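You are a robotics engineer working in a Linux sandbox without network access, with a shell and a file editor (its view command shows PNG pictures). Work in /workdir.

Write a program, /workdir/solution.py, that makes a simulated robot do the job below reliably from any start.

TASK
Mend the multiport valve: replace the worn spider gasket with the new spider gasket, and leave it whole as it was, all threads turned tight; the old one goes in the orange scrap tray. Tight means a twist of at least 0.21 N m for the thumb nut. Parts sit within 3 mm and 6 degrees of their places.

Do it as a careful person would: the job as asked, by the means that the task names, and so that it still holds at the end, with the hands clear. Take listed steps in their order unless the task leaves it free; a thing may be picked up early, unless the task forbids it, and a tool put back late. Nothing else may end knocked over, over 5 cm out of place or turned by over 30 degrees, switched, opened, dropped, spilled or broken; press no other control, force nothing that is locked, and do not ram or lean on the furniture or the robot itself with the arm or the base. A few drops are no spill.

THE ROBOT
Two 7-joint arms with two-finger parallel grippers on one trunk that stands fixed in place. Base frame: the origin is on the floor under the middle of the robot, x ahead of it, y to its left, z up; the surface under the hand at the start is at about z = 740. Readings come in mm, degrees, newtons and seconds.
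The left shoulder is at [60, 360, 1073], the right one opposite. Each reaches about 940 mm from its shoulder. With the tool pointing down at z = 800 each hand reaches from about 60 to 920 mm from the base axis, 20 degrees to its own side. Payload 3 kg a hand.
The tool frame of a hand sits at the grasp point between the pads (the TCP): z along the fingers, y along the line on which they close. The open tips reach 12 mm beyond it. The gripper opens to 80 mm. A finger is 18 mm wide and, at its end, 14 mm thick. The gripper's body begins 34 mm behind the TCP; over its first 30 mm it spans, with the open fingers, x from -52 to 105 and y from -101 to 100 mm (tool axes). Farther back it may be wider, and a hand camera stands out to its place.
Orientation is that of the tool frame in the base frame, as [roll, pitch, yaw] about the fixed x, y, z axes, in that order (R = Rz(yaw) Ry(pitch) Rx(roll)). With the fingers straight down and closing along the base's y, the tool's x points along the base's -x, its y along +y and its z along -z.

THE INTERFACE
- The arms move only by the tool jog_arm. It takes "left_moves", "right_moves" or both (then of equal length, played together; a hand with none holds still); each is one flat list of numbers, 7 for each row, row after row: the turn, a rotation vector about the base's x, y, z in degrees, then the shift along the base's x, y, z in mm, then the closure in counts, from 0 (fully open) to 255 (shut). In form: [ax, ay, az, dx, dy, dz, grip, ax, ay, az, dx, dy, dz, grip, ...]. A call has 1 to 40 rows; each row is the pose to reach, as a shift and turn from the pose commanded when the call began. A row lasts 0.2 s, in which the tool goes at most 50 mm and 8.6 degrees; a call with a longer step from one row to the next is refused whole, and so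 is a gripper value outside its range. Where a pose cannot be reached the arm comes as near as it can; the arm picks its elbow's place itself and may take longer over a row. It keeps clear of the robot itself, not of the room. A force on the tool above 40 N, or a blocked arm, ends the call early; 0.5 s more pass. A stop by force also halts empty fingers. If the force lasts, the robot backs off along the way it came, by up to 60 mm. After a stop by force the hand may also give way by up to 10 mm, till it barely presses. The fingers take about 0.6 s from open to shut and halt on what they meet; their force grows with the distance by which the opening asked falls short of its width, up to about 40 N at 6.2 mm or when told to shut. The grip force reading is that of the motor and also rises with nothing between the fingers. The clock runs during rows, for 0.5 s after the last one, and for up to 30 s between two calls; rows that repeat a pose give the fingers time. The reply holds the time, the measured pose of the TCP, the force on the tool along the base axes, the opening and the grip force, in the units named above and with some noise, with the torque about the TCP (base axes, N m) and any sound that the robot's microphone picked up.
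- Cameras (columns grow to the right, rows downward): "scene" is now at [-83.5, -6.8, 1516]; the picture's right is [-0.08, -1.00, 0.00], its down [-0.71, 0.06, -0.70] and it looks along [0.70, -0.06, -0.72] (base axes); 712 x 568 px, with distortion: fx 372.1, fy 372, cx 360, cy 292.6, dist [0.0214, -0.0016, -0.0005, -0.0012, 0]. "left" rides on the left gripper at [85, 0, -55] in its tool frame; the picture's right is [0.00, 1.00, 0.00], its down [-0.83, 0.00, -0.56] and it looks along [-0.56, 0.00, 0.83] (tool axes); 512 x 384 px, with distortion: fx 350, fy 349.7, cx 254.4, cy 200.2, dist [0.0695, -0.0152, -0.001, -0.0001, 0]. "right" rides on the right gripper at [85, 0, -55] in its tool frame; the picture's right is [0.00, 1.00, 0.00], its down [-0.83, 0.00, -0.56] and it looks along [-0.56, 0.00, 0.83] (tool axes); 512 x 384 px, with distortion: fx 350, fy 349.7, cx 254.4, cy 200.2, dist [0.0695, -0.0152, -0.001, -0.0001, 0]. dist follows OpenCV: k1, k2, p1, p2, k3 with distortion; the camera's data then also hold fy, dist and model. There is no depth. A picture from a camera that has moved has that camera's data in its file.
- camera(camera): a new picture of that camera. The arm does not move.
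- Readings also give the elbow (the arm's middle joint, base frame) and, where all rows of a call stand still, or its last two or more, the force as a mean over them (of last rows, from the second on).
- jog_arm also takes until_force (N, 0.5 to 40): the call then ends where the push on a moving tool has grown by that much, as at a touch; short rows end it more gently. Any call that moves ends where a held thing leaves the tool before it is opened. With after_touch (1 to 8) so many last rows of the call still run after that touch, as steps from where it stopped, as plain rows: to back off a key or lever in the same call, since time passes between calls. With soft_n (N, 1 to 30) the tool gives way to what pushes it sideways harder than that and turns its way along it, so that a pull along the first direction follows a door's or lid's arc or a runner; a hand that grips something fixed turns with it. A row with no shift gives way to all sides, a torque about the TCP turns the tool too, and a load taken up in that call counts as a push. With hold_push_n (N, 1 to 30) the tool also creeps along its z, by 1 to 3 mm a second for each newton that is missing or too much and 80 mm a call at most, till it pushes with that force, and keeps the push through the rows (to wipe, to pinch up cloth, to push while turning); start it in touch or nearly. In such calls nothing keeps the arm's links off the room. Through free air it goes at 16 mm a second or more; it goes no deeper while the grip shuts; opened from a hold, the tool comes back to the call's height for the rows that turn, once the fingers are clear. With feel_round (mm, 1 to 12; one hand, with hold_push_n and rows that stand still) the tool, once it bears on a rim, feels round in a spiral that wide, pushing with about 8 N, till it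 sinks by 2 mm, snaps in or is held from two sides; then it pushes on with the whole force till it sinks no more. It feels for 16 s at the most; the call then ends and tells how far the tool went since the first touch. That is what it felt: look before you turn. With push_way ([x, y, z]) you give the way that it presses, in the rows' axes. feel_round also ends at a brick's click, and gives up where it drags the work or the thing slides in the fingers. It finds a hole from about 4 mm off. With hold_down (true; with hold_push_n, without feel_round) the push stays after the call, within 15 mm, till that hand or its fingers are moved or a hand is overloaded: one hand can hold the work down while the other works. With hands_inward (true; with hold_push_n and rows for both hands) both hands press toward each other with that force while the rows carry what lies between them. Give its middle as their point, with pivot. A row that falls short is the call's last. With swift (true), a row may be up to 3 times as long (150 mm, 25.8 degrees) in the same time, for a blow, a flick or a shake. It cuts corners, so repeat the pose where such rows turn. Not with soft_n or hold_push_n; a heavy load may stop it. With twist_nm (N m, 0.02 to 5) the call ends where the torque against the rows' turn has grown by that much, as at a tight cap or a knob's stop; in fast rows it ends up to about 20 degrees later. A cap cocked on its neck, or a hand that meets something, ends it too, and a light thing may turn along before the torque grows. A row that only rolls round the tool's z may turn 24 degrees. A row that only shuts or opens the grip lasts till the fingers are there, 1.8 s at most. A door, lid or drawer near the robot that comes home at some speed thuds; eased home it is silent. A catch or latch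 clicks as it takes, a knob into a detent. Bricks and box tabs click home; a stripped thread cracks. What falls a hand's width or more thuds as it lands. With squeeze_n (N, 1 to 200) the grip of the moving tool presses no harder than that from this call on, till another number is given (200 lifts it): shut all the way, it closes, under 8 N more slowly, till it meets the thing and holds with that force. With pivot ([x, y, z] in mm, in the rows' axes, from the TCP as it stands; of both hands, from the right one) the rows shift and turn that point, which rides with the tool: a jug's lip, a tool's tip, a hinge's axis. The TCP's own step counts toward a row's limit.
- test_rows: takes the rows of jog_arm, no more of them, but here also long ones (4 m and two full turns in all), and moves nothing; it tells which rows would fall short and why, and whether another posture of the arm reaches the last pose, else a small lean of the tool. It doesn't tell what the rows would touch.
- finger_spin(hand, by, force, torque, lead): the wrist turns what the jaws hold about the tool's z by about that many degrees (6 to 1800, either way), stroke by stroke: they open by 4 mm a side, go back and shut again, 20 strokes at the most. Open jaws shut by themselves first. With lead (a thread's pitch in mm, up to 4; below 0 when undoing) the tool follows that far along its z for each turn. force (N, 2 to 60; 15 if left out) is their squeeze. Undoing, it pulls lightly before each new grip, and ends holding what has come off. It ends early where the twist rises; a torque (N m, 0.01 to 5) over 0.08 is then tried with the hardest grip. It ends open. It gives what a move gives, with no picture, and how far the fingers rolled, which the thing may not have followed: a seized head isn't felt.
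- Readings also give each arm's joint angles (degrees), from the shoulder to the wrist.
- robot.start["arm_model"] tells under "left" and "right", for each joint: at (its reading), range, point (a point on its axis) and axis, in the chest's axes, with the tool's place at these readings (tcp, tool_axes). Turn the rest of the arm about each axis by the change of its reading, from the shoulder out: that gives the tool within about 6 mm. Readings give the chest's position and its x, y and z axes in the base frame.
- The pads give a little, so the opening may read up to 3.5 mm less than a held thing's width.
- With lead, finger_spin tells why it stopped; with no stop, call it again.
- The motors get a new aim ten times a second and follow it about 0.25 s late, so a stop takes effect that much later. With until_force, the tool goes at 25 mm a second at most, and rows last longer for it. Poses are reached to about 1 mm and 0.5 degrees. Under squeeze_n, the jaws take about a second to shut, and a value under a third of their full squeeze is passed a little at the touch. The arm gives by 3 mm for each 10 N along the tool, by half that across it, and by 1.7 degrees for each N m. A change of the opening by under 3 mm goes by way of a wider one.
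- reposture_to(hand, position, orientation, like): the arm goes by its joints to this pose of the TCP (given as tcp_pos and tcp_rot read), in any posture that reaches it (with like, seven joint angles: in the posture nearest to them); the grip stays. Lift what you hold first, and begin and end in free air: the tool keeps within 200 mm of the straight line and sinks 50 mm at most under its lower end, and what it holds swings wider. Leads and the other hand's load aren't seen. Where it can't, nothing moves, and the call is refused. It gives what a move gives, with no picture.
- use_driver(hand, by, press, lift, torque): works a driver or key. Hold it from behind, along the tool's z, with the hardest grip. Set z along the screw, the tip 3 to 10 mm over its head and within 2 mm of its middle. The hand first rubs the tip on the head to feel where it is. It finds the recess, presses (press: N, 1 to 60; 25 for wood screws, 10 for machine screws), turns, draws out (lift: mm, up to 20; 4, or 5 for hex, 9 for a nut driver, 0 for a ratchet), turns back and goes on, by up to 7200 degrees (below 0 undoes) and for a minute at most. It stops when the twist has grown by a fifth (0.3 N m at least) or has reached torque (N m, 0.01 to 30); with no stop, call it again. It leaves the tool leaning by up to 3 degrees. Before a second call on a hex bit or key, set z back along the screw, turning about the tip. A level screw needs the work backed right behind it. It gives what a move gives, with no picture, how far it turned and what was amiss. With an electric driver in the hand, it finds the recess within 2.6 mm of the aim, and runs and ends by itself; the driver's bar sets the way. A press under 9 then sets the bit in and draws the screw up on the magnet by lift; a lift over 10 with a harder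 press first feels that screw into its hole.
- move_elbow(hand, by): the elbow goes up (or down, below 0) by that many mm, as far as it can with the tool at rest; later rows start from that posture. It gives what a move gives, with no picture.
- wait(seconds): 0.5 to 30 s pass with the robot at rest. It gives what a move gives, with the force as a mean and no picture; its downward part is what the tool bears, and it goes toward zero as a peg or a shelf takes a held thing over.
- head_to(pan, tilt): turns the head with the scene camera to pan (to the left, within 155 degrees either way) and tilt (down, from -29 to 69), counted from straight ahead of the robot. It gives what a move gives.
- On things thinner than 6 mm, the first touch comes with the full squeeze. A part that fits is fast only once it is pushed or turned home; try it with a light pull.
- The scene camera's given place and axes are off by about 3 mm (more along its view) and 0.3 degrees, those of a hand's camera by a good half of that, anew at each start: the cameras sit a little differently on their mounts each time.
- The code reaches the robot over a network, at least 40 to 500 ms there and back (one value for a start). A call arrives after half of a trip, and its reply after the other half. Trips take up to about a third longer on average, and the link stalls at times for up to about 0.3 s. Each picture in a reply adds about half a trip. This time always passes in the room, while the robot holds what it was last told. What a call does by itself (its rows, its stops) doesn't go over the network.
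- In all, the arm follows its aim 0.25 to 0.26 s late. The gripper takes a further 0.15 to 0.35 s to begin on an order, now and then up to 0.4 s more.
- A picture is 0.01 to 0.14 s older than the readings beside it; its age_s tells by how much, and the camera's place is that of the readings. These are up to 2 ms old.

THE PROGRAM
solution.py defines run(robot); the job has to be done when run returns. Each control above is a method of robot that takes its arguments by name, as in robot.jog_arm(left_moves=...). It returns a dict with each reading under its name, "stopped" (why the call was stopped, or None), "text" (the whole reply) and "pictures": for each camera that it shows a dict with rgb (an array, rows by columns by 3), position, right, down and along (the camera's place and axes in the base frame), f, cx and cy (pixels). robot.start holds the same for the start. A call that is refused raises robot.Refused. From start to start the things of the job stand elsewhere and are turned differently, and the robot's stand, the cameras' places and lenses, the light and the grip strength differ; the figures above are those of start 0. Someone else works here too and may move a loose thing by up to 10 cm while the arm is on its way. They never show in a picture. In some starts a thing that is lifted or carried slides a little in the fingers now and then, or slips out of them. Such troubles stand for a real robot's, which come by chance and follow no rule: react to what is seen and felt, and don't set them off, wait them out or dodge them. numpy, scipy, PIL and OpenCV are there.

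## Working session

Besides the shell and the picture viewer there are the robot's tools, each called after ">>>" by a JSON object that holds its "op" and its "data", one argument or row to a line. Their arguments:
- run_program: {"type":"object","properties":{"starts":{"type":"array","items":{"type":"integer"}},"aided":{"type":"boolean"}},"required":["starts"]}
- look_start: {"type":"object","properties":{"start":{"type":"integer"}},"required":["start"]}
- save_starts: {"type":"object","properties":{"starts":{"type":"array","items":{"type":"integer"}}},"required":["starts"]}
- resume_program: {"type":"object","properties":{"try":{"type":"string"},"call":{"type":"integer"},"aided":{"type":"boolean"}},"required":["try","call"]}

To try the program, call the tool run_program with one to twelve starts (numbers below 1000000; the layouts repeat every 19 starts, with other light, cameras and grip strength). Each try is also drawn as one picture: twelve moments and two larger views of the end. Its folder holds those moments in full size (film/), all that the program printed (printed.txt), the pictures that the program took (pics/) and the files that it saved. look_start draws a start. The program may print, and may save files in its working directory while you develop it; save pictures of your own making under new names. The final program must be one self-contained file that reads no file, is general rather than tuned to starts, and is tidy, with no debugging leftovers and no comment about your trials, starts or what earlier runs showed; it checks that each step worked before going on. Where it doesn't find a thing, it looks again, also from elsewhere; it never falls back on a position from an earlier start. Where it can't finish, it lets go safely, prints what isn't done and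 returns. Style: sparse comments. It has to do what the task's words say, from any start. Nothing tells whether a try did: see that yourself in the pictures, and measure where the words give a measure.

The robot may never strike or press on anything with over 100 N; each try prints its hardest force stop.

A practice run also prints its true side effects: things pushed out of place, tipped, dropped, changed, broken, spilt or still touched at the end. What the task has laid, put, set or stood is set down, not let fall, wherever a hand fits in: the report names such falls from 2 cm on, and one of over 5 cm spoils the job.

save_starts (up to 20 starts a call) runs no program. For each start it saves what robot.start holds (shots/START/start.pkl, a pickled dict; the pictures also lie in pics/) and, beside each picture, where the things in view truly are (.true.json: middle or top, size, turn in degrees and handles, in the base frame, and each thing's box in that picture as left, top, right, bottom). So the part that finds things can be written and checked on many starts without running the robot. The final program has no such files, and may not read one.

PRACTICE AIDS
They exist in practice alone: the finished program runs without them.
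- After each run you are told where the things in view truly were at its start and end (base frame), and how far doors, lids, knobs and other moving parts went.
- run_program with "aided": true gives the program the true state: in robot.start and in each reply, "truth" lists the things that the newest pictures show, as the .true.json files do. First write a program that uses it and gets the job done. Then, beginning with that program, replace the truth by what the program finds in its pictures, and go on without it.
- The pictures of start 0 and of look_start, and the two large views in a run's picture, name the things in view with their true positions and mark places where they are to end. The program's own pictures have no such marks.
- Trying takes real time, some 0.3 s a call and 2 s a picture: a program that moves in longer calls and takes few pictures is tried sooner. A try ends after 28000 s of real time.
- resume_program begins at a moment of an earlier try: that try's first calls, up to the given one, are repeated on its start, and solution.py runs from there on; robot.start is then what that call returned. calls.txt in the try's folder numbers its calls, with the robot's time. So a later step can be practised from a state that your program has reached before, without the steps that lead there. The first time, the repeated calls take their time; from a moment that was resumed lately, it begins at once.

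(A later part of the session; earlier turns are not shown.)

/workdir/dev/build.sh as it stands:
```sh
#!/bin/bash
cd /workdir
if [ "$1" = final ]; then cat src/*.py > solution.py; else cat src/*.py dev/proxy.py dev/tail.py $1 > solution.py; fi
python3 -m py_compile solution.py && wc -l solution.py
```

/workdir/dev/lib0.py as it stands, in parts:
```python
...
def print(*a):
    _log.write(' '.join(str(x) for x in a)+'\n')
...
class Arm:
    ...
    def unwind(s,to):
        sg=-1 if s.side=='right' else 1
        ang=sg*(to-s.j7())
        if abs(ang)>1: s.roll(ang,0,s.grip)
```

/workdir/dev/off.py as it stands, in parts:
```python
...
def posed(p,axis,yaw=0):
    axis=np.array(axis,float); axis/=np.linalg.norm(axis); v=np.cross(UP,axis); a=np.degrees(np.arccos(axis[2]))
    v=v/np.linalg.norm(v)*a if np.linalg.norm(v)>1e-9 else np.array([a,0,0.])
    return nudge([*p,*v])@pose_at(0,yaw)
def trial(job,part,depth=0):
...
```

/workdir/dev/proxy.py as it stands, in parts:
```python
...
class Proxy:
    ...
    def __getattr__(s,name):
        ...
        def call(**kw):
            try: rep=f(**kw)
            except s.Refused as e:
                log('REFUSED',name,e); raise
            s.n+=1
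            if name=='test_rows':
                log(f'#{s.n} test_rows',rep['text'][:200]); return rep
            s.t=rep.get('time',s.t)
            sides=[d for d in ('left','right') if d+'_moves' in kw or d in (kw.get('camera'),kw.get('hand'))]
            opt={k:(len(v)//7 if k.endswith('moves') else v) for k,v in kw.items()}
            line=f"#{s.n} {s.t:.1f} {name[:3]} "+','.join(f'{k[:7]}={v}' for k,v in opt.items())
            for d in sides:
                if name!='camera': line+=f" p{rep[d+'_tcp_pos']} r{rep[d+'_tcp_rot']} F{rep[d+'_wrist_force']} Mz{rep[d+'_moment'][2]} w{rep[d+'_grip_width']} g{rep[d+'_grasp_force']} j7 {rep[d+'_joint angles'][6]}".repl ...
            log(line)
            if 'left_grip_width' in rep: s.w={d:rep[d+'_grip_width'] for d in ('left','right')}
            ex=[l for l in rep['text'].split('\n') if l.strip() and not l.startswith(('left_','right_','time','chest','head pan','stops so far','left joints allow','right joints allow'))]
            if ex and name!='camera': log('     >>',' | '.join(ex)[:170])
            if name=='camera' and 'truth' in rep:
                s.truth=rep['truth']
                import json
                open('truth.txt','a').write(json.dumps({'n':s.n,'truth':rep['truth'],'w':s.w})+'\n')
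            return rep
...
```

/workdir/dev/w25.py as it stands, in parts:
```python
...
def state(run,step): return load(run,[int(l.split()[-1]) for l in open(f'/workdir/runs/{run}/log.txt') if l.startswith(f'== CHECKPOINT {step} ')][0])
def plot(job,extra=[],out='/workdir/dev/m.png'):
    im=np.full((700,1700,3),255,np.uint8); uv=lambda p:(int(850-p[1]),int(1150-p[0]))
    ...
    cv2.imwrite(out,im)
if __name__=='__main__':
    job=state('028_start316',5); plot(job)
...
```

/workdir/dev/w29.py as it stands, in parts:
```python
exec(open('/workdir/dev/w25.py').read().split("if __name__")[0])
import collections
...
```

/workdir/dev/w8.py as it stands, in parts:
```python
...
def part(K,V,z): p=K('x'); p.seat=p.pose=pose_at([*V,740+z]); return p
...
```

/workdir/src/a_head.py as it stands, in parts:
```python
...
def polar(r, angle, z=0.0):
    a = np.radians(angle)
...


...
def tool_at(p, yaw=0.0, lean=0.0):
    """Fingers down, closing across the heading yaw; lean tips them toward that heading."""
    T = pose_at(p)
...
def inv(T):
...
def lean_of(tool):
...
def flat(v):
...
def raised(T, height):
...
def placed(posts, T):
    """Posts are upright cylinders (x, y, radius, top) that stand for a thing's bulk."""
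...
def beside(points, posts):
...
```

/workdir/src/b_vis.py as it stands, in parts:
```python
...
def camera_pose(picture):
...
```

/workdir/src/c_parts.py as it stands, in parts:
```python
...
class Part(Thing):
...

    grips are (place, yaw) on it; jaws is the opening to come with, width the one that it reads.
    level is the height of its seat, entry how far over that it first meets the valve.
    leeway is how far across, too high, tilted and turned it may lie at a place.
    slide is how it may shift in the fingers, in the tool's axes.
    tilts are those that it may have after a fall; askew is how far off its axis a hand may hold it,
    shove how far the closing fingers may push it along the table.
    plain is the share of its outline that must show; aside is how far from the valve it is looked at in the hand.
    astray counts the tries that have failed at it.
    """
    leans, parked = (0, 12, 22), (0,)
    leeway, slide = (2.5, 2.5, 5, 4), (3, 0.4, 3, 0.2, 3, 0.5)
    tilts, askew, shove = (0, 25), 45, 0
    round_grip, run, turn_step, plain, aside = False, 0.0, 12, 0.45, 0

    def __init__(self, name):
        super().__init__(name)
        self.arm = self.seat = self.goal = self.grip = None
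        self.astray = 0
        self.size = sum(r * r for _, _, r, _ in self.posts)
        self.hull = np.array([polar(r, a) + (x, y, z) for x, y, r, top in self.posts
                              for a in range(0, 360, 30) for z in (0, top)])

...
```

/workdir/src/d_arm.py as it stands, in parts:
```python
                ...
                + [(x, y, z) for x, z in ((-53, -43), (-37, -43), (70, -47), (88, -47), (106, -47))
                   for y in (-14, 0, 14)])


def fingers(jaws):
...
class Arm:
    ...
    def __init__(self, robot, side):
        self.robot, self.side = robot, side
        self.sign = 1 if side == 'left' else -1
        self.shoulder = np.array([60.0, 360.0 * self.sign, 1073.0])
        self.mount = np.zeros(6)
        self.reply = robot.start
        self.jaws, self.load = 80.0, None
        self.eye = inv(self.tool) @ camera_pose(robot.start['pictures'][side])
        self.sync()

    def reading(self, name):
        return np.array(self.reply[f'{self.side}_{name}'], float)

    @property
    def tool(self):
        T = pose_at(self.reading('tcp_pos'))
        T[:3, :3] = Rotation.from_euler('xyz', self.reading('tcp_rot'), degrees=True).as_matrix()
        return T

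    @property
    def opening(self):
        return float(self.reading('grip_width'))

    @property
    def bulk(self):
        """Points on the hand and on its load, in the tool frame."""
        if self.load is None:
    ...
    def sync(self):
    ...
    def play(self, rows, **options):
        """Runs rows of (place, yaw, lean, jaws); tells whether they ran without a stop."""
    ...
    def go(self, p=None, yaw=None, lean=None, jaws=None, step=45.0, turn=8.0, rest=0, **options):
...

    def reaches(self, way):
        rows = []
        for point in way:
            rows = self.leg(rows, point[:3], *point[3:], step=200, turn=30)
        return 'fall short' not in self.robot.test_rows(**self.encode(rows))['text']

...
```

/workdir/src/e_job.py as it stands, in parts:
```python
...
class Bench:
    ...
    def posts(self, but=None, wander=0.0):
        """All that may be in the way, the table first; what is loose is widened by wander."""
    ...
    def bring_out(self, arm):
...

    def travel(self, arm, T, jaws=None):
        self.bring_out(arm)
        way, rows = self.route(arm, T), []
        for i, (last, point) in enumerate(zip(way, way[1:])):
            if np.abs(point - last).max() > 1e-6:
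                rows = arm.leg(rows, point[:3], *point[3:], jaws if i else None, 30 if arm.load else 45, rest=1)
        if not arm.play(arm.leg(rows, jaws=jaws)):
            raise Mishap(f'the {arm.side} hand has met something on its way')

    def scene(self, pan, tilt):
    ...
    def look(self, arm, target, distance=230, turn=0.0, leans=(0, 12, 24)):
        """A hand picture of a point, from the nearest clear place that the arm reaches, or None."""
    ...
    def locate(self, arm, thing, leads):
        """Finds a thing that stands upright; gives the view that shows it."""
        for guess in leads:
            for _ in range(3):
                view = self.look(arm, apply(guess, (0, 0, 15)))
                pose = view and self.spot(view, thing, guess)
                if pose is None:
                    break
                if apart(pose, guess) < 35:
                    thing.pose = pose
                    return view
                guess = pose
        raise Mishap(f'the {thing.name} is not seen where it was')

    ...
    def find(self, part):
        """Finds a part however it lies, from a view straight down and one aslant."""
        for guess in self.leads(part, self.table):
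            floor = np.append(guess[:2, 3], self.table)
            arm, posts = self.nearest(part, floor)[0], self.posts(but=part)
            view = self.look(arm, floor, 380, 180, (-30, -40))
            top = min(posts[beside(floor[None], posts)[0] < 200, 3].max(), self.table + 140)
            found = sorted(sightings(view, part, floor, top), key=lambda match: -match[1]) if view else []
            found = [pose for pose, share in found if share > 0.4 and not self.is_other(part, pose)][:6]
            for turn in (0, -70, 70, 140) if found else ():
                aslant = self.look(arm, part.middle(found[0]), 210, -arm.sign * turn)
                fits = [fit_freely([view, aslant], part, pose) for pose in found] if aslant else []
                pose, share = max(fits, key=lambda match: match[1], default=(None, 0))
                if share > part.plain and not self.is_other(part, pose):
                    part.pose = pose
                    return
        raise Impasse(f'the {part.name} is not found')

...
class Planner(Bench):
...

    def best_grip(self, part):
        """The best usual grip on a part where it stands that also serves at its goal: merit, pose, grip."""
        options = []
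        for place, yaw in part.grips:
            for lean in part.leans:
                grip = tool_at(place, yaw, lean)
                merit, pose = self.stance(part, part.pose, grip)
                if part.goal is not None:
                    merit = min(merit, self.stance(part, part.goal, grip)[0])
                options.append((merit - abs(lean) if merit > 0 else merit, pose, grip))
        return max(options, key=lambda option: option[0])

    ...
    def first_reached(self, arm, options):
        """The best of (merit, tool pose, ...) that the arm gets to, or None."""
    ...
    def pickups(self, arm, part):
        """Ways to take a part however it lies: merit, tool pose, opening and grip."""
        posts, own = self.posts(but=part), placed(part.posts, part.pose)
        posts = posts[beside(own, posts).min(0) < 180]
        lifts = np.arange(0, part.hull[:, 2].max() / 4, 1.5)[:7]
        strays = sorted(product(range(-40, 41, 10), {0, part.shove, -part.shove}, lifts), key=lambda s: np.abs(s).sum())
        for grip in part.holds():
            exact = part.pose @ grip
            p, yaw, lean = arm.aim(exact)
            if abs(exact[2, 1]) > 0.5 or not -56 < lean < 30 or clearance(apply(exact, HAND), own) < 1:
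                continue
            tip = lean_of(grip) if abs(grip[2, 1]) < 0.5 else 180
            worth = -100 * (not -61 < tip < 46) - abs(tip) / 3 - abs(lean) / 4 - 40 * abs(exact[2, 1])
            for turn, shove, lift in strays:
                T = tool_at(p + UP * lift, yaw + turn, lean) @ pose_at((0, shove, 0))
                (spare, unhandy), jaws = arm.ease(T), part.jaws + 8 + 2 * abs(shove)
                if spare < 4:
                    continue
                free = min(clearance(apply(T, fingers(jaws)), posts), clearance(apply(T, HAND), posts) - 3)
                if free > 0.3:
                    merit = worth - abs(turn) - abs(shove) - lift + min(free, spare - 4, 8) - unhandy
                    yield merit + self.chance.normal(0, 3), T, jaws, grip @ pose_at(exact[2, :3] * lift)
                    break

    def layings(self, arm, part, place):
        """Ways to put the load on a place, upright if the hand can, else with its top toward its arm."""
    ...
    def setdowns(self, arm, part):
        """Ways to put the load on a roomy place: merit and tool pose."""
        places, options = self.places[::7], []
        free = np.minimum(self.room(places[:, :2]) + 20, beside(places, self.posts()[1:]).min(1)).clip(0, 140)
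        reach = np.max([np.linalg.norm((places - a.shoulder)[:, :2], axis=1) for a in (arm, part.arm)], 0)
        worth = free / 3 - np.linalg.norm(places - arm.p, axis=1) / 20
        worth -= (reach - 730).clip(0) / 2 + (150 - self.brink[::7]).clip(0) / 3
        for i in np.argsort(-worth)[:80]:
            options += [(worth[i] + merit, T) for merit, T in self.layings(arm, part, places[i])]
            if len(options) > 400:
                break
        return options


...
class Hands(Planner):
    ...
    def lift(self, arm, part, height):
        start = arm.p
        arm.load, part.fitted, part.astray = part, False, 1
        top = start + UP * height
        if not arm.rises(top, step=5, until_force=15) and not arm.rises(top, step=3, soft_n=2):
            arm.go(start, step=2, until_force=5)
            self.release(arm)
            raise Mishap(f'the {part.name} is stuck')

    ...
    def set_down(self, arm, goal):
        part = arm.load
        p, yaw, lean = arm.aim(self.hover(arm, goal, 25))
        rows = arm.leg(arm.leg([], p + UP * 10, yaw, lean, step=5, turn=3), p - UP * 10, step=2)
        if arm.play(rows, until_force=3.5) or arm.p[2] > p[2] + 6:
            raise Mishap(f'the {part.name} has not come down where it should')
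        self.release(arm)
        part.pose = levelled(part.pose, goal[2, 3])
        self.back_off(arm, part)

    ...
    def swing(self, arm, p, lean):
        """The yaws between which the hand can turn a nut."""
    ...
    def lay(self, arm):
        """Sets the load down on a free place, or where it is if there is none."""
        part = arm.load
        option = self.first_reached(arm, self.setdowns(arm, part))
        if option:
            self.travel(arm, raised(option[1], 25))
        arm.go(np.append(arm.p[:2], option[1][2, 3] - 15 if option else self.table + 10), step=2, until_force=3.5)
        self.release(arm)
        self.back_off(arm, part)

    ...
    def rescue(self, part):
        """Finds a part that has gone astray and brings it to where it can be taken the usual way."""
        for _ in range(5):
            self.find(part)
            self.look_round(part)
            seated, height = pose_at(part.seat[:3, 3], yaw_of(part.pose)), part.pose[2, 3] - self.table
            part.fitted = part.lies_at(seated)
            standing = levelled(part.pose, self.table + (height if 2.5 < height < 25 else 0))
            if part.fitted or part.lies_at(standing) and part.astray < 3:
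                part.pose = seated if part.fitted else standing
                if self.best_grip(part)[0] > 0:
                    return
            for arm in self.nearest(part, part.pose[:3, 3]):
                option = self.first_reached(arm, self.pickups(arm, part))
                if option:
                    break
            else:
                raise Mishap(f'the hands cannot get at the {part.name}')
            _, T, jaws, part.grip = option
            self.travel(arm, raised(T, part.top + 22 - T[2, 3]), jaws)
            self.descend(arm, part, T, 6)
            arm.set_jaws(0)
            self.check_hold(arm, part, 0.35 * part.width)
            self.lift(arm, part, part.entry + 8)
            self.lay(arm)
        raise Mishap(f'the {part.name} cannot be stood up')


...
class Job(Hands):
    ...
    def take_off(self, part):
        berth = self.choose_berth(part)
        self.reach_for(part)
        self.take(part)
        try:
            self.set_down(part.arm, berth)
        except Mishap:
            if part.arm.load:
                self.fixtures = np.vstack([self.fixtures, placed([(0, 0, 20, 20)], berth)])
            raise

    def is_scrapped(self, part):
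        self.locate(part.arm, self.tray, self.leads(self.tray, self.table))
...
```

```bash
cd /workdir; python3 - <<'E'
import re
def sub(f,a,b):
    s=open(f).read(); assert s.count(a)==1,(f,a,s.count(a)); open(f,'w').write(s.replace(a,b))
D,J='src/d_arm.py','src/e_job.py'
sub(D,"""                   for y in (-14, 0, 14)])
""","""                   for y in (-14, 0, 14)]
                + [polar(46, a, z) for a in range(0, 360, 30) for z in range(-200, -99, 25)])
""")
sub(D,"""        self.eye = inv(self.tool) @ camera_pose(robot.start['pictures'][side])
""","""        self.eye = inv(self.tool) @ camera_pose(robot.start['pictures'][side])
        self.home, self.posture = self.tool, self.reading('joint angles')
""")
sub(D,"""    @property
    def bulk(self):""","""    @property
    def is_wound_up(self):
        return abs(self.reading('joint angles')[0]) > 90

    @property
    def bulk(self):""")
sub(D,"""    def reaches(self, way):""","""    def unwind(self):
        position, orientation = self.reading('tcp_pos').tolist(), self.reading('tcp_rot').tolist()
        self.reply = self.robot.reposture_to(hand=self.side, position=position, orientation=orientation,
                                             like=self.posture.tolist())
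        self.sync()

    def reaches(self, way):""")
sub(J,"""    def travel(self, arm, T, jaws=None):
        self.bring_out(arm)
        way, rows""","""    def travel(self, arm, T, jaws=None):
        self.bring_out(arm)
        if arm.is_wound_up and not arm.load:
            self.follow_route(arm, arm.home)
            arm.unwind()
        self.follow_route(arm, T, jaws)

    def follow_route(self, arm, T, jaws=None):
        way, rows""")
sub(J,"""            view = self.look(arm, floor, 380, 180, (-30, -40))
""","""            turn = 0 if flat(floor - arm.shoulder) < 620 else 180
            view = self.look(arm, floor, 380, turn, (-30, -40))
""")
sub(J,"""    def best_grip(self, part):""","""    def shun(self, part):
        \"\"\"Strikes out the places round the one where a held part has met something.\"\"\"
        away = np.linalg.norm((self.places - self.out.p)[:, :2], axis=1) > part.radius + 40
        self.places, self.brink = self.places[away], self.brink[away]

    def best_grip(self, part):""")
sub('src/c_parts.py',"""        self.size = sum(r * r for _, _, r, _ in self.posts)
""","""        self.size, self.radius = sum(r * r for _, _, r, _ in self.posts), self.posts[0][2]
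""")
sub(J,"""        for i in np.argsort(-worth)[:80]:
""","""        for i in [i for i in np.argsort(-worth) if free[i] > part.radius + 15][:80]:
""")
sub(J,"""        if arm.play(rows, until_force=3.5) or arm.p[2] > p[2] + 6:
""","""        if arm.play(rows, until_force=3.5) or arm.p[2] > p[2] + 6:
            self.shun(part)
""")
sub(J,"""        try:
            self.set_down(part.arm, berth)
        except Mishap:
            if part.arm.load:
                self.fixtures = np.vstack([self.fixtures, placed([(0, 0, 20, 20)], berth)])
            raise
""","""        self.set_down(part.arm, berth)
""")
sub(J,"""        option = self.first_reached(arm, self.setdowns(arm, part))
        if option:
            self.travel(arm, raised(option[1], 25))
        arm.go(np.append(arm.p[:2], option[1][2, 3] - 15 if option else self.table + 10), step=2, until_force=3.5)
""","""        for _ in range(3):
            option = self.first_reached(arm, self.setdowns(arm, part))
            level = option[1][2, 3] if option else self.table + 25
            if option:
                self.travel(arm, raised(option[1], 25))
            arm.go(np.append(arm.p[:2], level - 15), step=2, until_force=3.5)
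            if not option or arm.p[2] < level + 10:
                break
            self.shun(part)
""")
sub(J,"""            worth = -100 * (not -61 < tip < 46) - abs(tip) / 3 - abs(lean) / 4 - 40 * abs(exact[2, 1])
""","""            worth = -100 * (not -61 < tip < 46) - abs(tip) / 3 - abs(lean) / 4 - 40 * abs(exact[2, 1])
            worth -= 60 * sum(np.allclose(exact[:3, :3], T[:3, :3], atol=0.4) for T in part.balked)
""")
sub(J,"""            _, T, jaws, part.grip = option
""","""            _, T, jaws, part.grip = option
            part.balked.append(part.pose @ part.grip)
""")
sub(J,"""        arm.load, part.fitted, part.astray = part, False, 1
""","""        arm.load, part.fitted, part.astray, part.balked = part, False, 1, []
""")
sub('src/c_parts.py',"""        self.astray = 0
""","""        self.astray, self.balked = 0, []
""")
sub('src/c_parts.py',"""    astray counts the tries that have failed at it.
""","""    astray counts the failures at it; balked are the tool poses that have not got hold of it.
""")
sub('dev/proxy.py',""" j7 {rep[d+'_joint angles'][6]}\"""",""" J{[round(j) for j in rep[d+'_joint angles'][:3]]} j7 {rep[d+'_joint angles'][6]}\"""")
E
cat > dev/w35.py <<'E'
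exec(open('/workdir/dev/w25.py').read().split('if __name__')[0])
import os
FULL=HAND; OLD=HAND[HAND[:,2]>-90]
def patch(job):
    for t in job.things:
        if isinstance(t,Part): t.radius=t.posts[0][2]; t.balked=[]
    return job
if __name__=='__main__':
  for run in sorted(os.path.basename(r) for r in glob.glob('/workdir/runs/029*')):
    for step in range(14):
        job=patch(state(run,step)); part=job.steps[0][1]; r=[]
        if step>6: part.goal=part.seat
        for HAND in (OLD,FULL):
            m,P,g=job.best_grip(part); x=(round(m,1),round(lean_of(g)))
            if isinstance(part,Nut) and part.fitted: x+=tuple(np.round(job.swing(part.arm,(P@g)[:3,3],lean_of(g))))
            r.append(x)
        if r[0]!=r[1]: print(run,step,part.name,r)
  job=patch(state('030_start503',5)); p=job.rotor; p.fitted=False; p.pose=posed((731.7,-344.2,771.3),(0.03,-0.04,1)); trial(job,p)
  job=patch(state('030_start507',1)); p=job.nuts[0]; p.fitted=False; p.pose=posed((731,-312.5,749.5),(0.19,0.93,0.31))
  for d in range(3):
      t=trial(job,p,d)
      if t is None or t<20: break
E
python3 dev/w35.py
```

```text
 right 107 pickups 0.1 s
     8 (array([ 733.8, -347. ,  840.2]), np.float64(-0.034340560886015226), np.float64(-1.7197300794185661)) tip 0
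     7 (array([ 733.8, -347. ,  840.2]), np.float64(-30.0258287253884), np.float64(-2.633155275075375)) tip 0
     5 (array([ 733.8, -347. ,  840.2]), np.float64(-59.991510459055), np.float64(-2.841938510582075)) tip 0
 0 setdowns 0.3 s
 right 47 pickups 0.8 s
     -51 (array([ 735.6, -290.1,  758.5]), np.float64(62.538904998122284), np.float64(-27.08869425695031)) tip 45
     -56 (array([ 735.6, -290.1,  758.5]), np.float64(62.082454086871074), np.float64(-26.9899571190632)) tip 45
     -80 (array([ 721.7, -295.8,  761.5]), np.float64(-67.91754591312895), np.float64(17.87130454078135)) tip -54
 404 setdowns 1.2 s
     2 (array([ 759.6, -311.3,  767.4]), np.float64(15.0), np.float64(34.0)) [ 756.2 -311.7  743.2] yaw -44.5 tilt 11.0 axis [0.18, 0.05, 0.98]
     -1 (array([ 739.7, -301.2,  767.4]), np.float64(30.0), np.float64(34.00000000000001)) [ 736.6 -302.5  743.2] yaw -29.5 tilt 11.0 axis [0.17, 0.1, 0.98]
```

```bash
cd /workdir; cat > dev/w36.py <<'E'
exec(open('/workdir/dev/w35.py').read().split("if __name__==")[0])
job=patch(state('030_start503',5)); p=job.rotor; p.fitted=False; p.pose=posed((731.7,-344.2,771.3),(0.03,-0.04,1))
arm=job.right; p.grip=tool_at(*p.grips[0]); arm.load=p
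places=job.places[::7]
free=np.minimum(job.room(places[:, :2]) + 20, beside(places, job.posts()[1:]).min(1))
ok=[q for q in places[free>77] if list(job.layings(arm,p,q))]
print(len(places),(free>77).sum(),len(ok))
plot(job,ok)
E
python3 dev/w36.py
```

```text
890 436 0
```

View /workdir/dev/m.png

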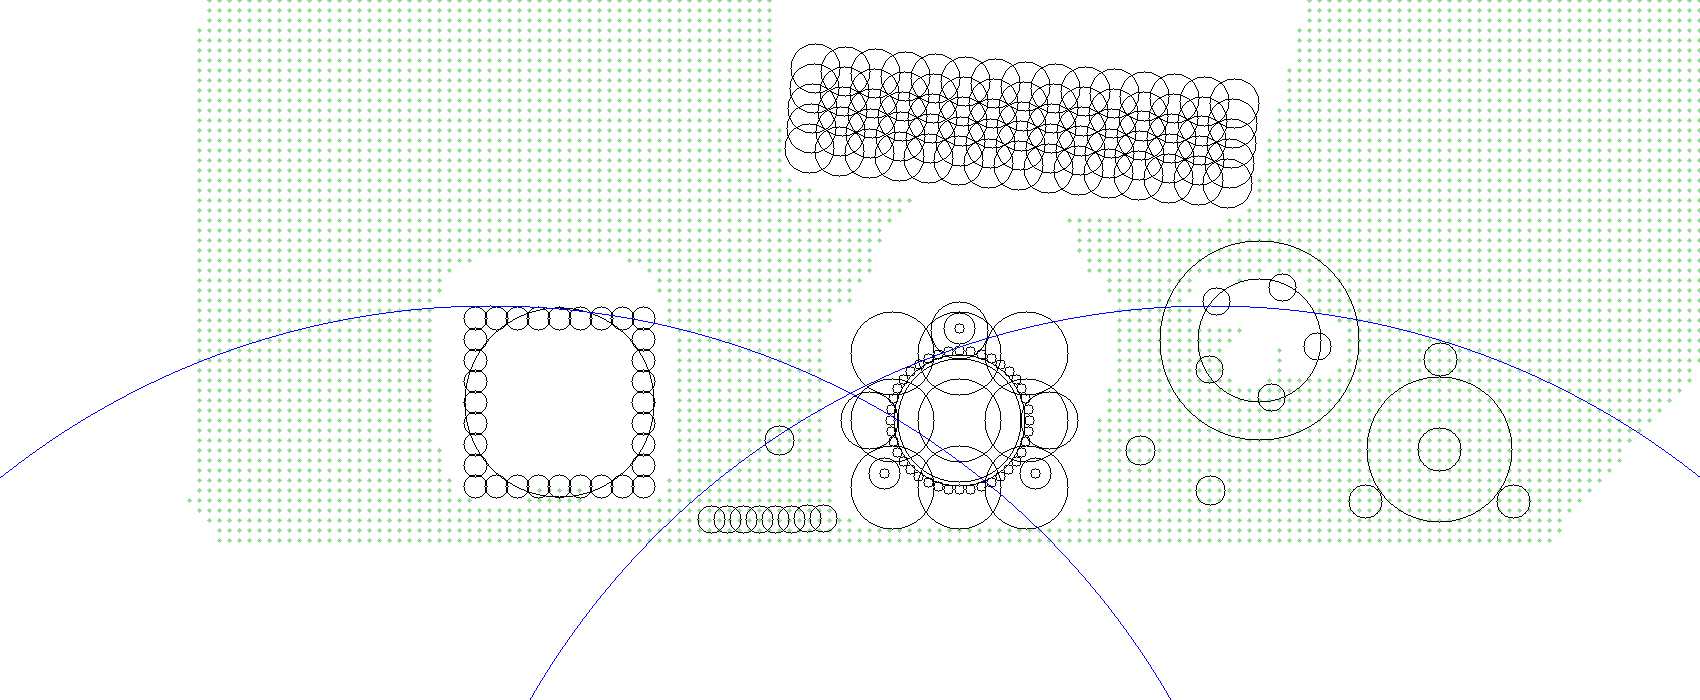

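```bash
cd /workdir; python3 - <<'E'
def sub(f,a,b):
    s=open(f).read(); assert s.count(a)==1,(f,a,s.count(a)); open(f,'w').write(s.replace(a,b))
J='src/e_job.py'
s=open(J).read(); i=s.index("        places, options = self.places[::7], []"); j=s.index("            options += [(worth[i] + merit")
open(J,'w').write(s[:i]+"""        places, options = self.places, []
        free = np.minimum(self.room(places[:, :2]) + 20, beside(places, self.posts()[1:]).min(1)).clip(0, 140)
        reach = np.array([np.linalg.norm((places - a.shoulder)[:, :2], axis=1) for a in (arm, part.arm)])
        worth = free / 3 - np.linalg.norm(places - arm.p, axis=1) / 20
        worth -= (reach.max(0) - 730).clip(0) / 2 + (150 - self.brink).clip(0) / 3
        order = [i for i in np.argsort(-worth) if free[i] > part.radius + 8 and reach[0, i] < 800][:500]
        for i in order[::len(order) // 80 + 1]:
"""+s[j:])
sub(J,"2.5 < height < 25","2.5 < height < 40")
E
python3 dev/w35.py
```

```text
 right 107 pickups 0.1 s
     8 (array([ 733.8, -347. ,  840.2]), np.float64(-0.034340560886015226), np.float64(-1.7197300794185661)) tip 0
     7 (array([ 733.8, -347. ,  840.2]), np.float64(-30.0258287253884), np.float64(-2.633155275075375)) tip 0
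     5 (array([ 733.8, -347. ,  840.2]), np.float64(-59.991510459055), np.float64(-2.841938510582075)) tip 0
 418 setdowns 0.7 s
     -21 (array([ 719.5, -739.8,  809.4]), np.float64(-30.00000000000003), np.float64(7.016709298534876e-15)) [ 719.5 -739.8  740.4] yaw -30.0 tilt 0.0 axis [0.0, 0.0, 1.0]
     -21 (array([ 729.5, -729.8,  809.4]), np.float64(0.0), np.float64(7.016709298534876e-15)) [ 729.5 -729.8  740.4] yaw 0.0 tilt 0.0 axis [0.0, 0.0, 1.0]
 right 47 pickups 0.8 s
     -54 (array([ 735.6, -290.1,  758.5]), np.float64(62.538904998122284), np.float64(-27.08869425695031)) tip 45
     -59 (array([ 735.6, -290.1,  758.5]), np.float64(62.082454086871074), np.float64(-26.9899571190632)) tip 45
     -83 (array([ 721.7, -295.8,  761.5]), np.float64(-67.91754591312895), np.float64(17.87130454078135)) tip -54
 402 setdowns 1.0 s
     5 (array([ 739.6, -311.3,  767.4]), np.float64(15.0), np.float64(34.0)) [ 736.2 -311.7  743.2] yaw -44.5 tilt 11.0 axis [0.18, 0.05, 0.98]
     3 (array([ 729.5, -321.4,  767.4]), np.float64(7.105427357601002e-15), np.float64(34.00000000000001)) [ 726.1 -320.9  743.2] yaw -59.5 tilt 11.0 axis [0.19, -0.0, 0.98]
```

```bash
cd /workdir; dev/build.sh
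```

```text
1622 solution.py
```

>>> {"op": "run_program", "data": {
  "starts": [608,610,612,613,614,615,616,620,621,622,623,626]
}}

```text
start 608: the program ran to its end; ended at 899 s after 331 calls; force stops 0; side effects: none; picture: runs/032_start608/film.png
truly, at the start (base frame, mm): new spider gasket middle [660.0, -497.0, 763.0], turned -120.0 degrees; valve cover middle [696.0, -110.0, 851.0], turned -90.0 degrees; valve handle middle [644.0, -110.0, 887.0], turned -90.0 degrees; thumb nut middle [772.0, -110.0, 853.0], turned -90.0 degrees; thumb nut middle [627.0, -35.0, 853.0], turned -90.0 degrees; thumb nut middle [627.0, -186.0, 853.0], turned -90.0 degrees; scrap top [700.0, 290.0, 744.0], turned -90.0 degrees; orange scrap tray middle [700.0, 290.0, 752.0], turned -90.0 degrees; gasket board middle [659.0, -496.0, 750.0], turned -120.0 degrees
truly, at the end (base frame, mm): valve cover middle [697.0, -111.0, 851.0], turned -90.0 degrees; valve handle middle [643.0, -110.0, 888.0], turned -90.0 degrees; thumb nut middle [772.0, -110.0, 853.0], turned 100.0 degrees; thumb nut middle [627.0, -35.0, 853.0], turned 105.0 degrees; thumb nut middle [627.0, -186.0, 853.0], turned 98.0 degrees; worn spider gasket middle [699.0, 289.0, 747.0], turned -90.0 degrees; scrap top [700.0, 290.0, 744.0], turned -90.0 degrees; gasket board middle [660.0, -497.0, 750.0], turned -120.0 degrees

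start 610: the program ran to its end; ended at 937 s after 341 calls; force stops 0; side effects: none; picture: runs/032_start610/film.png
truly, at the start (base frame, mm): new spider gasket middle [840.0, -532.0, 763.0], turned -65.0 degrees; valve cover middle [746.0, -110.0, 851.0], turned -90.0 degrees; valve handle middle [694.0, -110.0, 887.0], turned -90.0 degrees; thumb nut middle [822.0, -110.0, 853.0], turned -90.0 degrees; thumb nut middle [677.0, -35.0, 853.0], turned -90.0 degrees; thumb nut middle [677.0, -185.0, 853.0], turned -90.0 degrees; scrap top [750.0, 290.0, 744.0], turned -90.0 degrees
truly, at the end (base frame, mm): valve cover middle [747.0, -111.0, 851.0], turned -90.0 degrees; valve handle middle [694.0, -111.0, 888.0], turned -90.0 degrees; thumb nut middle [822.0, -110.0, 853.0], turned -7.0 degrees; thumb nut middle [677.0, -35.0, 853.0], turned 110.0 degrees; thumb nut middle [677.0, -185.0, 853.0], turned 101.0 degrees; worn spider gasket middle [748.0, 289.0, 747.0], turned -90.0 degrees; scrap top [750.0, 290.0, 744.0], turned -90.0 degrees

start 612: the program ran to its end; ended at 1697 s after 603 calls; force stops 0; side effects: none; picture: runs/032_start612/film.png
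truly, at the start (base frame, mm): new spider gasket middle [814.0, -385.0, 763.0], turned -103.0 degrees; valve cover middle [796.0, -110.0, 851.0], turned -90.0 degrees; valve handle middle [744.0, -110.0, 887.0], turned -90.0 degrees; thumb nut middle [872.0, -110.0, 853.0], turned -90.0 degrees; thumb nut middle [727.0, -35.0, 853.0], turned -90.0 degrees; thumb nut middle [727.0, -186.0, 853.0], turned -90.0 degrees; scrap top [800.0, 290.0, 744.0], turned -90.0 degrees
truly, at the end (base frame, mm): valve cover middle [796.0, -110.0, 851.0], turned -90.0 degrees; valve handle middle [743.0, -111.0, 888.0], turned -90.0 degrees; thumb nut middle [872.0, -110.0, 853.0], turned 14.0 degrees; thumb nut middle [727.0, -35.0, 853.0], turned 105.0 degrees; thumb nut middle [727.0, -186.0, 853.0], turned 96.0 degrees; worn spider gasket middle [802.0, 291.0, 747.0], turned -90.0 degrees; scrap top [801.0, 291.0, 744.0], turned -90.0 degrees
Trouble: the new gasket has slipped out.
Trouble: the new gasket cannot be stood up.
Trouble: the new gasket cannot be stood up.
Trouble: the new gasket has slipped out.

start 613: the program ran to its end; ended at 1126 s after 421 calls; force stops 0; side effects: none; picture: runs/032_start613/film.png
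truly, at the start (base frame, mm): new spider gasket middle [797.0, -276.0, 763.0], turned -82.0 degrees; valve cover middle [797.0, 40.0, 851.0], turned -90.0 degrees; valve handle middle [744.0, 40.0, 887.0], turned -90.0 degrees; thumb nut middle [872.0, 40.0, 853.0], turned -90.0 degrees; thumb nut middle [727.0, 115.0, 853.0], turned -90.0 degrees; thumb nut middle [727.0, -36.0, 853.0], turned -90.0 degrees; scrap top [800.0, 440.0, 744.0], turned -90.0 degrees; gasket board middle [796.0, -276.0, 750.0], turned -82.0 degrees; orange scrap tray middle [800.0, 440.0, 752.0], turned -90.0 degrees
truly, at the end (base frame, mm): valve cover middle [796.0, 40.0, 851.0], turned -90.0 degrees; valve handle middle [744.0, 40.0, 888.0], turned -90.0 degrees; thumb nut middle [872.0, 40.0, 853.0], turned -14.0 degrees; thumb nut middle [727.0, 115.0, 853.0], turned -6.0 degrees; thumb nut middle [727.0, -36.0, 853.0], turned 116.0 degrees; worn spider gasket middle [800.0, 440.0, 747.0], turned -18.0 degrees; scrap top [801.0, 440.0, 744.0], turned -90.0 degrees

start 614: the program ran to its end; ended at 1843 s after 664 calls; force stops 0; side effects: none; picture: runs/032_start614/film.png
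truly, at the start (base frame, mm): new spider gasket middle [837.0, -289.0, 763.0], turned -104.0 degrees; valve cover middle [697.0, 40.0, 851.0], turned -90.0 degrees; valve handle middle [644.0, 40.0, 887.0], turned -90.0 degrees; thumb nut middle [772.0, 40.0, 853.0], turned -90.0 degrees; thumb nut middle [627.0, 115.0, 853.0], turned -90.0 degrees; thumb nut middle [627.0, -36.0, 853.0], turned -90.0 degrees; scrap top [700.0, 440.0, 744.0], turned -90.0 degrees; orange scrap tray middle [700.0, 440.0, 752.0], turned -90.0 degrees
truly, at the end (base frame, mm): valve rotor middle [680.0, 39.0, 849.0], turned -90.0 degrees; valve cover middle [697.0, 40.0, 851.0], turned -90.0 degrees; valve handle middle [707.0, 169.0, 752.0], turned -6.0 degrees; thumb nut middle [772.0, 40.0, 853.0], turned 109.0 degrees; thumb nut middle [627.0, 115.0, 853.0], turned 103.0 degrees; thumb nut middle [627.0, -36.0, 853.0], turned 107.0 degrees; worn spider gasket middle [698.0, 441.0, 747.0], turned -18.0 degrees; scrap top [700.0, 440.0, 744.0], turned -90.0 degrees
Trouble: the thumb nut 3 has slipped out.
Trouble: the handle has slipped out.
Trouble: the hands cannot get at the handle.
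Trouble: the hands cannot get at the handle.
Trouble: the hands cannot get at the handle.
Trouble: the hands cannot get at the handle.
Trouble: the hands cannot get at the handle.
Trouble: the hands cannot get at the handle.
Trouble: the hands cannot get at the handle.
Stopped: the trouble keeps coming back. Not done: put on the handle.

start 615: the program ran to its end; ended at 1147 s after 399 calls; force stops 0; side effects: none; picture: runs/032_start615/film.png
truly, at the start (base frame, mm): new spider gasket middle [688.0, -323.0, 763.0], turned -115.0 degrees; valve cover middle [747.0, 40.0, 851.0], turned -90.0 degrees; valve handle middle [694.0, 40.0, 887.0], turned -90.0 degrees; thumb nut middle [822.0, 40.0, 853.0], turned -90.0 degrees; thumb nut middle [677.0, 115.0, 853.0], turned -90.0 degrees; thumb nut middle [677.0, -36.0, 853.0], turned -90.0 degrees; scrap top [750.0, 440.0, 744.0], turned -90.0 degrees
truly, at the end (base frame, mm): valve cover middle [747.0, 39.0, 851.0], turned -90.0 degrees; valve handle middle [694.0, 40.0, 888.0], turned -90.0 degrees; thumb nut middle [822.0, 40.0, 853.0], turned -3.0 degrees; thumb nut middle [677.0, 115.0, 853.0], turned 86.0 degrees; thumb nut middle [677.0, -36.0, 853.0], turned 102.0 degrees; worn spider gasket middle [748.0, 440.0, 747.0], turned -18.0 degrees; scrap top [750.0, 440.0, 744.0], turned -90.0 degrees

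start 616: the program ran to its end; ended at 1011 s after 348 calls; force stops 0; side effects: none; picture: runs/032_start616/film.png
truly, at the start (base frame, mm): new spider gasket middle [737.0, -301.0, 763.0], turned -76.0 degrees; valve cover middle [696.0, -10.0, 851.0], turned -90.0 degrees; valve handle middle [644.0, -10.0, 887.0], turned -90.0 degrees; thumb nut middle [772.0, -10.0, 853.0], turned -90.0 degrees; thumb nut middle [627.0, 65.0, 853.0], turned -90.0 degrees; thumb nut middle [627.0, -86.0, 853.0], turned -90.0 degrees; scrap top [700.0, 390.0, 744.0], turned -90.0 degrees; gasket board middle [736.0, -301.0, 750.0], turned -76.0 degrees
truly, at the end (base frame, mm): valve cover middle [697.0, -11.0, 851.0], turned -90.0 degrees; valve handle middle [644.0, -10.0, 888.0], turned -90.0 degrees; thumb nut middle [772.0, -10.0, 853.0], turned 118.0 degrees; thumb nut middle [627.0, 65.0, 853.0], turned 123.0 degrees; thumb nut middle [627.0, -86.0, 853.0], turned 116.0 degrees; worn spider gasket middle [698.0, 389.0, 747.0], turned -18.0 degrees; scrap top [699.0, 391.0, 744.0], turned -90.0 degrees

start 620: the program ran to its end; ended at 1109 s after 394 calls; force stops 0; side effects: none; picture: runs/032_start620/film.png
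truly, at the start (base frame, mm): new spider gasket middle [783.0, -326.0, 763.0], turned -80.0 degrees; valve cover middle [796.0, -60.0, 851.0], turned -90.0 degrees; valve handle middle [744.0, -60.0, 887.0], turned -90.0 degrees; thumb nut middle [872.0, -60.0, 853.0], turned -90.0 degrees; thumb nut middle [727.0, 15.0, 853.0], turned -90.0 degrees; thumb nut middle [727.0, -135.0, 853.0], turned -90.0 degrees; scrap top [800.0, 340.0, 744.0], turned -90.0 degrees; gasket board middle [782.0, -326.0, 750.0], turned -80.0 degrees
truly, at the end (base frame, mm): valve cover middle [796.0, -59.0, 851.0], turned -90.0 degrees; valve handle middle [743.0, -60.0, 888.0], turned -90.0 degrees; thumb nut middle [872.0, -60.0, 853.0], turned -42.0 degrees; thumb nut middle [727.0, 15.0, 853.0], turned 96.0 degrees; thumb nut middle [727.0, -135.0, 853.0], turned 126.0 degrees; worn spider gasket middle [800.0, 339.0, 747.0], turned -90.0 degrees; scrap top [799.0, 339.0, 744.0], turned -90.0 degrees

start 621: the program ran to its end; ended at 1207 s after 435 calls; force stops 1, the hardest at 40 N; side effects: none; picture: runs/032_start621/film.png
truly, at the start (base frame, mm): new spider gasket middle [837.0, -473.0, 763.0], turned -122.0 degrees; valve cover middle [796.0, -110.0, 851.0], turned -90.0 degrees; valve handle middle [744.0, -110.0, 887.0], turned -90.0 degrees; thumb nut middle [872.0, -110.0, 853.0], turned -90.0 degrees; thumb nut middle [727.0, -35.0, 853.0], turned -90.0 degrees; thumb nut middle [727.0, -185.0, 853.0], turned -90.0 degrees; scrap top [800.0, 290.0, 744.0], turned -90.0 degrees
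truly, at the end (base frame, mm): valve cover middle [797.0, -110.0, 851.0], turned -90.0 degrees; valve handle middle [743.0, -112.0, 887.0], turned -89.0 degrees; thumb nut middle [872.0, -110.0, 853.0], turned 89.0 degrees; thumb nut middle [727.0, -35.0, 853.0], turned 97.0 degrees; thumb nut middle [727.0, -185.0, 853.0], turned 107.0 degrees; worn spider gasket middle [800.0, 288.0, 747.0], turned -90.0 degrees; scrap top [800.0, 289.0, 744.0], turned -90.0 degrees
Trouble: the cover is no longer where it was.

start 622: the program ran to its end; ended at 983 s after 336 calls; force stops 1, the hardest at 40 N; side effects: none; picture: runs/032_start622/film.png
truly, at the start (base frame, mm): new spider gasket middle [781.0, -551.0, 763.0], turned -54.0 degrees; valve cover middle [696.0, -160.0, 851.0], turned -90.0 degrees; valve handle middle [644.0, -160.0, 887.0], turned -90.0 degrees; thumb nut middle [772.0, -160.0, 853.0], turned -90.0 degrees; thumb nut middle [627.0, -85.0, 853.0], turned -90.0 degrees; thumb nut middle [627.0, -235.0, 853.0], turned -90.0 degrees; scrap top [700.0, 240.0, 744.0], turned -90.0 degrees
truly, at the end (base frame, mm): valve cover middle [696.0, -160.0, 851.0], turned -90.0 degrees; valve handle middle [643.0, -160.0, 888.0], turned -90.0 degrees; thumb nut middle [772.0, -160.0, 853.0], turned 99.0 degrees; thumb nut middle [627.0, -85.0, 853.0], turned 99.0 degrees; thumb nut middle [627.0, -235.0, 853.0], turned 123.0 degrees; worn spider gasket middle [701.0, 240.0, 747.0], turned -90.0 degrees; scrap top [700.0, 240.0, 744.0], turned -90.0 degrees

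start 623: the program ran to its end; ended at 1160 s after 431 calls; force stops 0; side effects: none; picture: runs/032_start623/film.png
truly, at the start (base frame, mm): new spider gasket middle [761.0, -419.0, 763.0], turned -96.0 degrees; valve cover middle [746.0, -110.0, 851.0], turned -90.0 degrees; valve handle middle [694.0, -110.0, 887.0], turned -90.0 degrees; thumb nut middle [822.0, -110.0, 853.0], turned -90.0 degrees; thumb nut middle [677.0, -35.0, 853.0], turned -90.0 degrees; thumb nut middle [677.0, -185.0, 853.0], turned -90.0 degrees; scrap top [750.0, 290.0, 744.0], turned -90.0 degrees
truly, at the end (base frame, mm): valve cover middle [747.0, -111.0, 851.0], turned -90.0 degrees; valve handle middle [694.0, -110.0, 888.0], turned -90.0 degrees; thumb nut middle [822.0, -110.0, 853.0], turned -22.0 degrees; thumb nut middle [677.0, -35.0, 853.0], turned 106.0 degrees; thumb nut middle [677.0, -185.0, 853.0], turned 95.0 degrees; worn spider gasket middle [751.0, 290.0, 747.0], turned -90.0 degrees; scrap top [750.0, 290.0, 744.0], turned -90.0 degrees
Trouble: the rotor does not sit right.

start 626: the program ran to its end; ended at 985 s after 360 calls; force stops 0; side effects: none; picture: runs/032_start626/film.png
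truly, at the start (base frame, mm): new spider gasket middle [663.0, -371.0, 763.0], turned -82.0 degrees; valve cover middle [696.0, -60.0, 851.0], turned -90.0 degrees; valve handle middle [644.0, -60.0, 887.0], turned -90.0 degrees; thumb nut middle [772.0, -60.0, 853.0], turned -90.0 degrees; thumb nut middle [627.0, 15.0, 853.0], turned -90.0 degrees; thumb nut middle [627.0, -136.0, 853.0], turned -90.0 degrees; scrap top [700.0, 340.0, 744.0], turned -90.0 degrees; orange scrap tray middle [700.0, 340.0, 752.0], turned -90.0 degrees; gasket board middle [662.0, -371.0, 750.0], turned -82.0 degrees
truly, at the end (base frame, mm): valve cover middle [697.0, -61.0, 851.0], turned -90.0 degrees; valve handle middle [644.0, -60.0, 888.0], turned -90.0 degrees; thumb nut middle [772.0, -60.0, 853.0], turned 93.0 degrees; thumb nut middle [627.0, 15.0, 853.0], turned 132.0 degrees; thumb nut middle [627.0, -136.0, 853.0], turned 103.0 degrees; worn spider gasket middle [702.0, 339.0, 747.0], turned -90.0 degrees; scrap top [700.0, 340.0, 744.0], turned -90.0 degrees
Trouble: the cover is no longer where it was.
```

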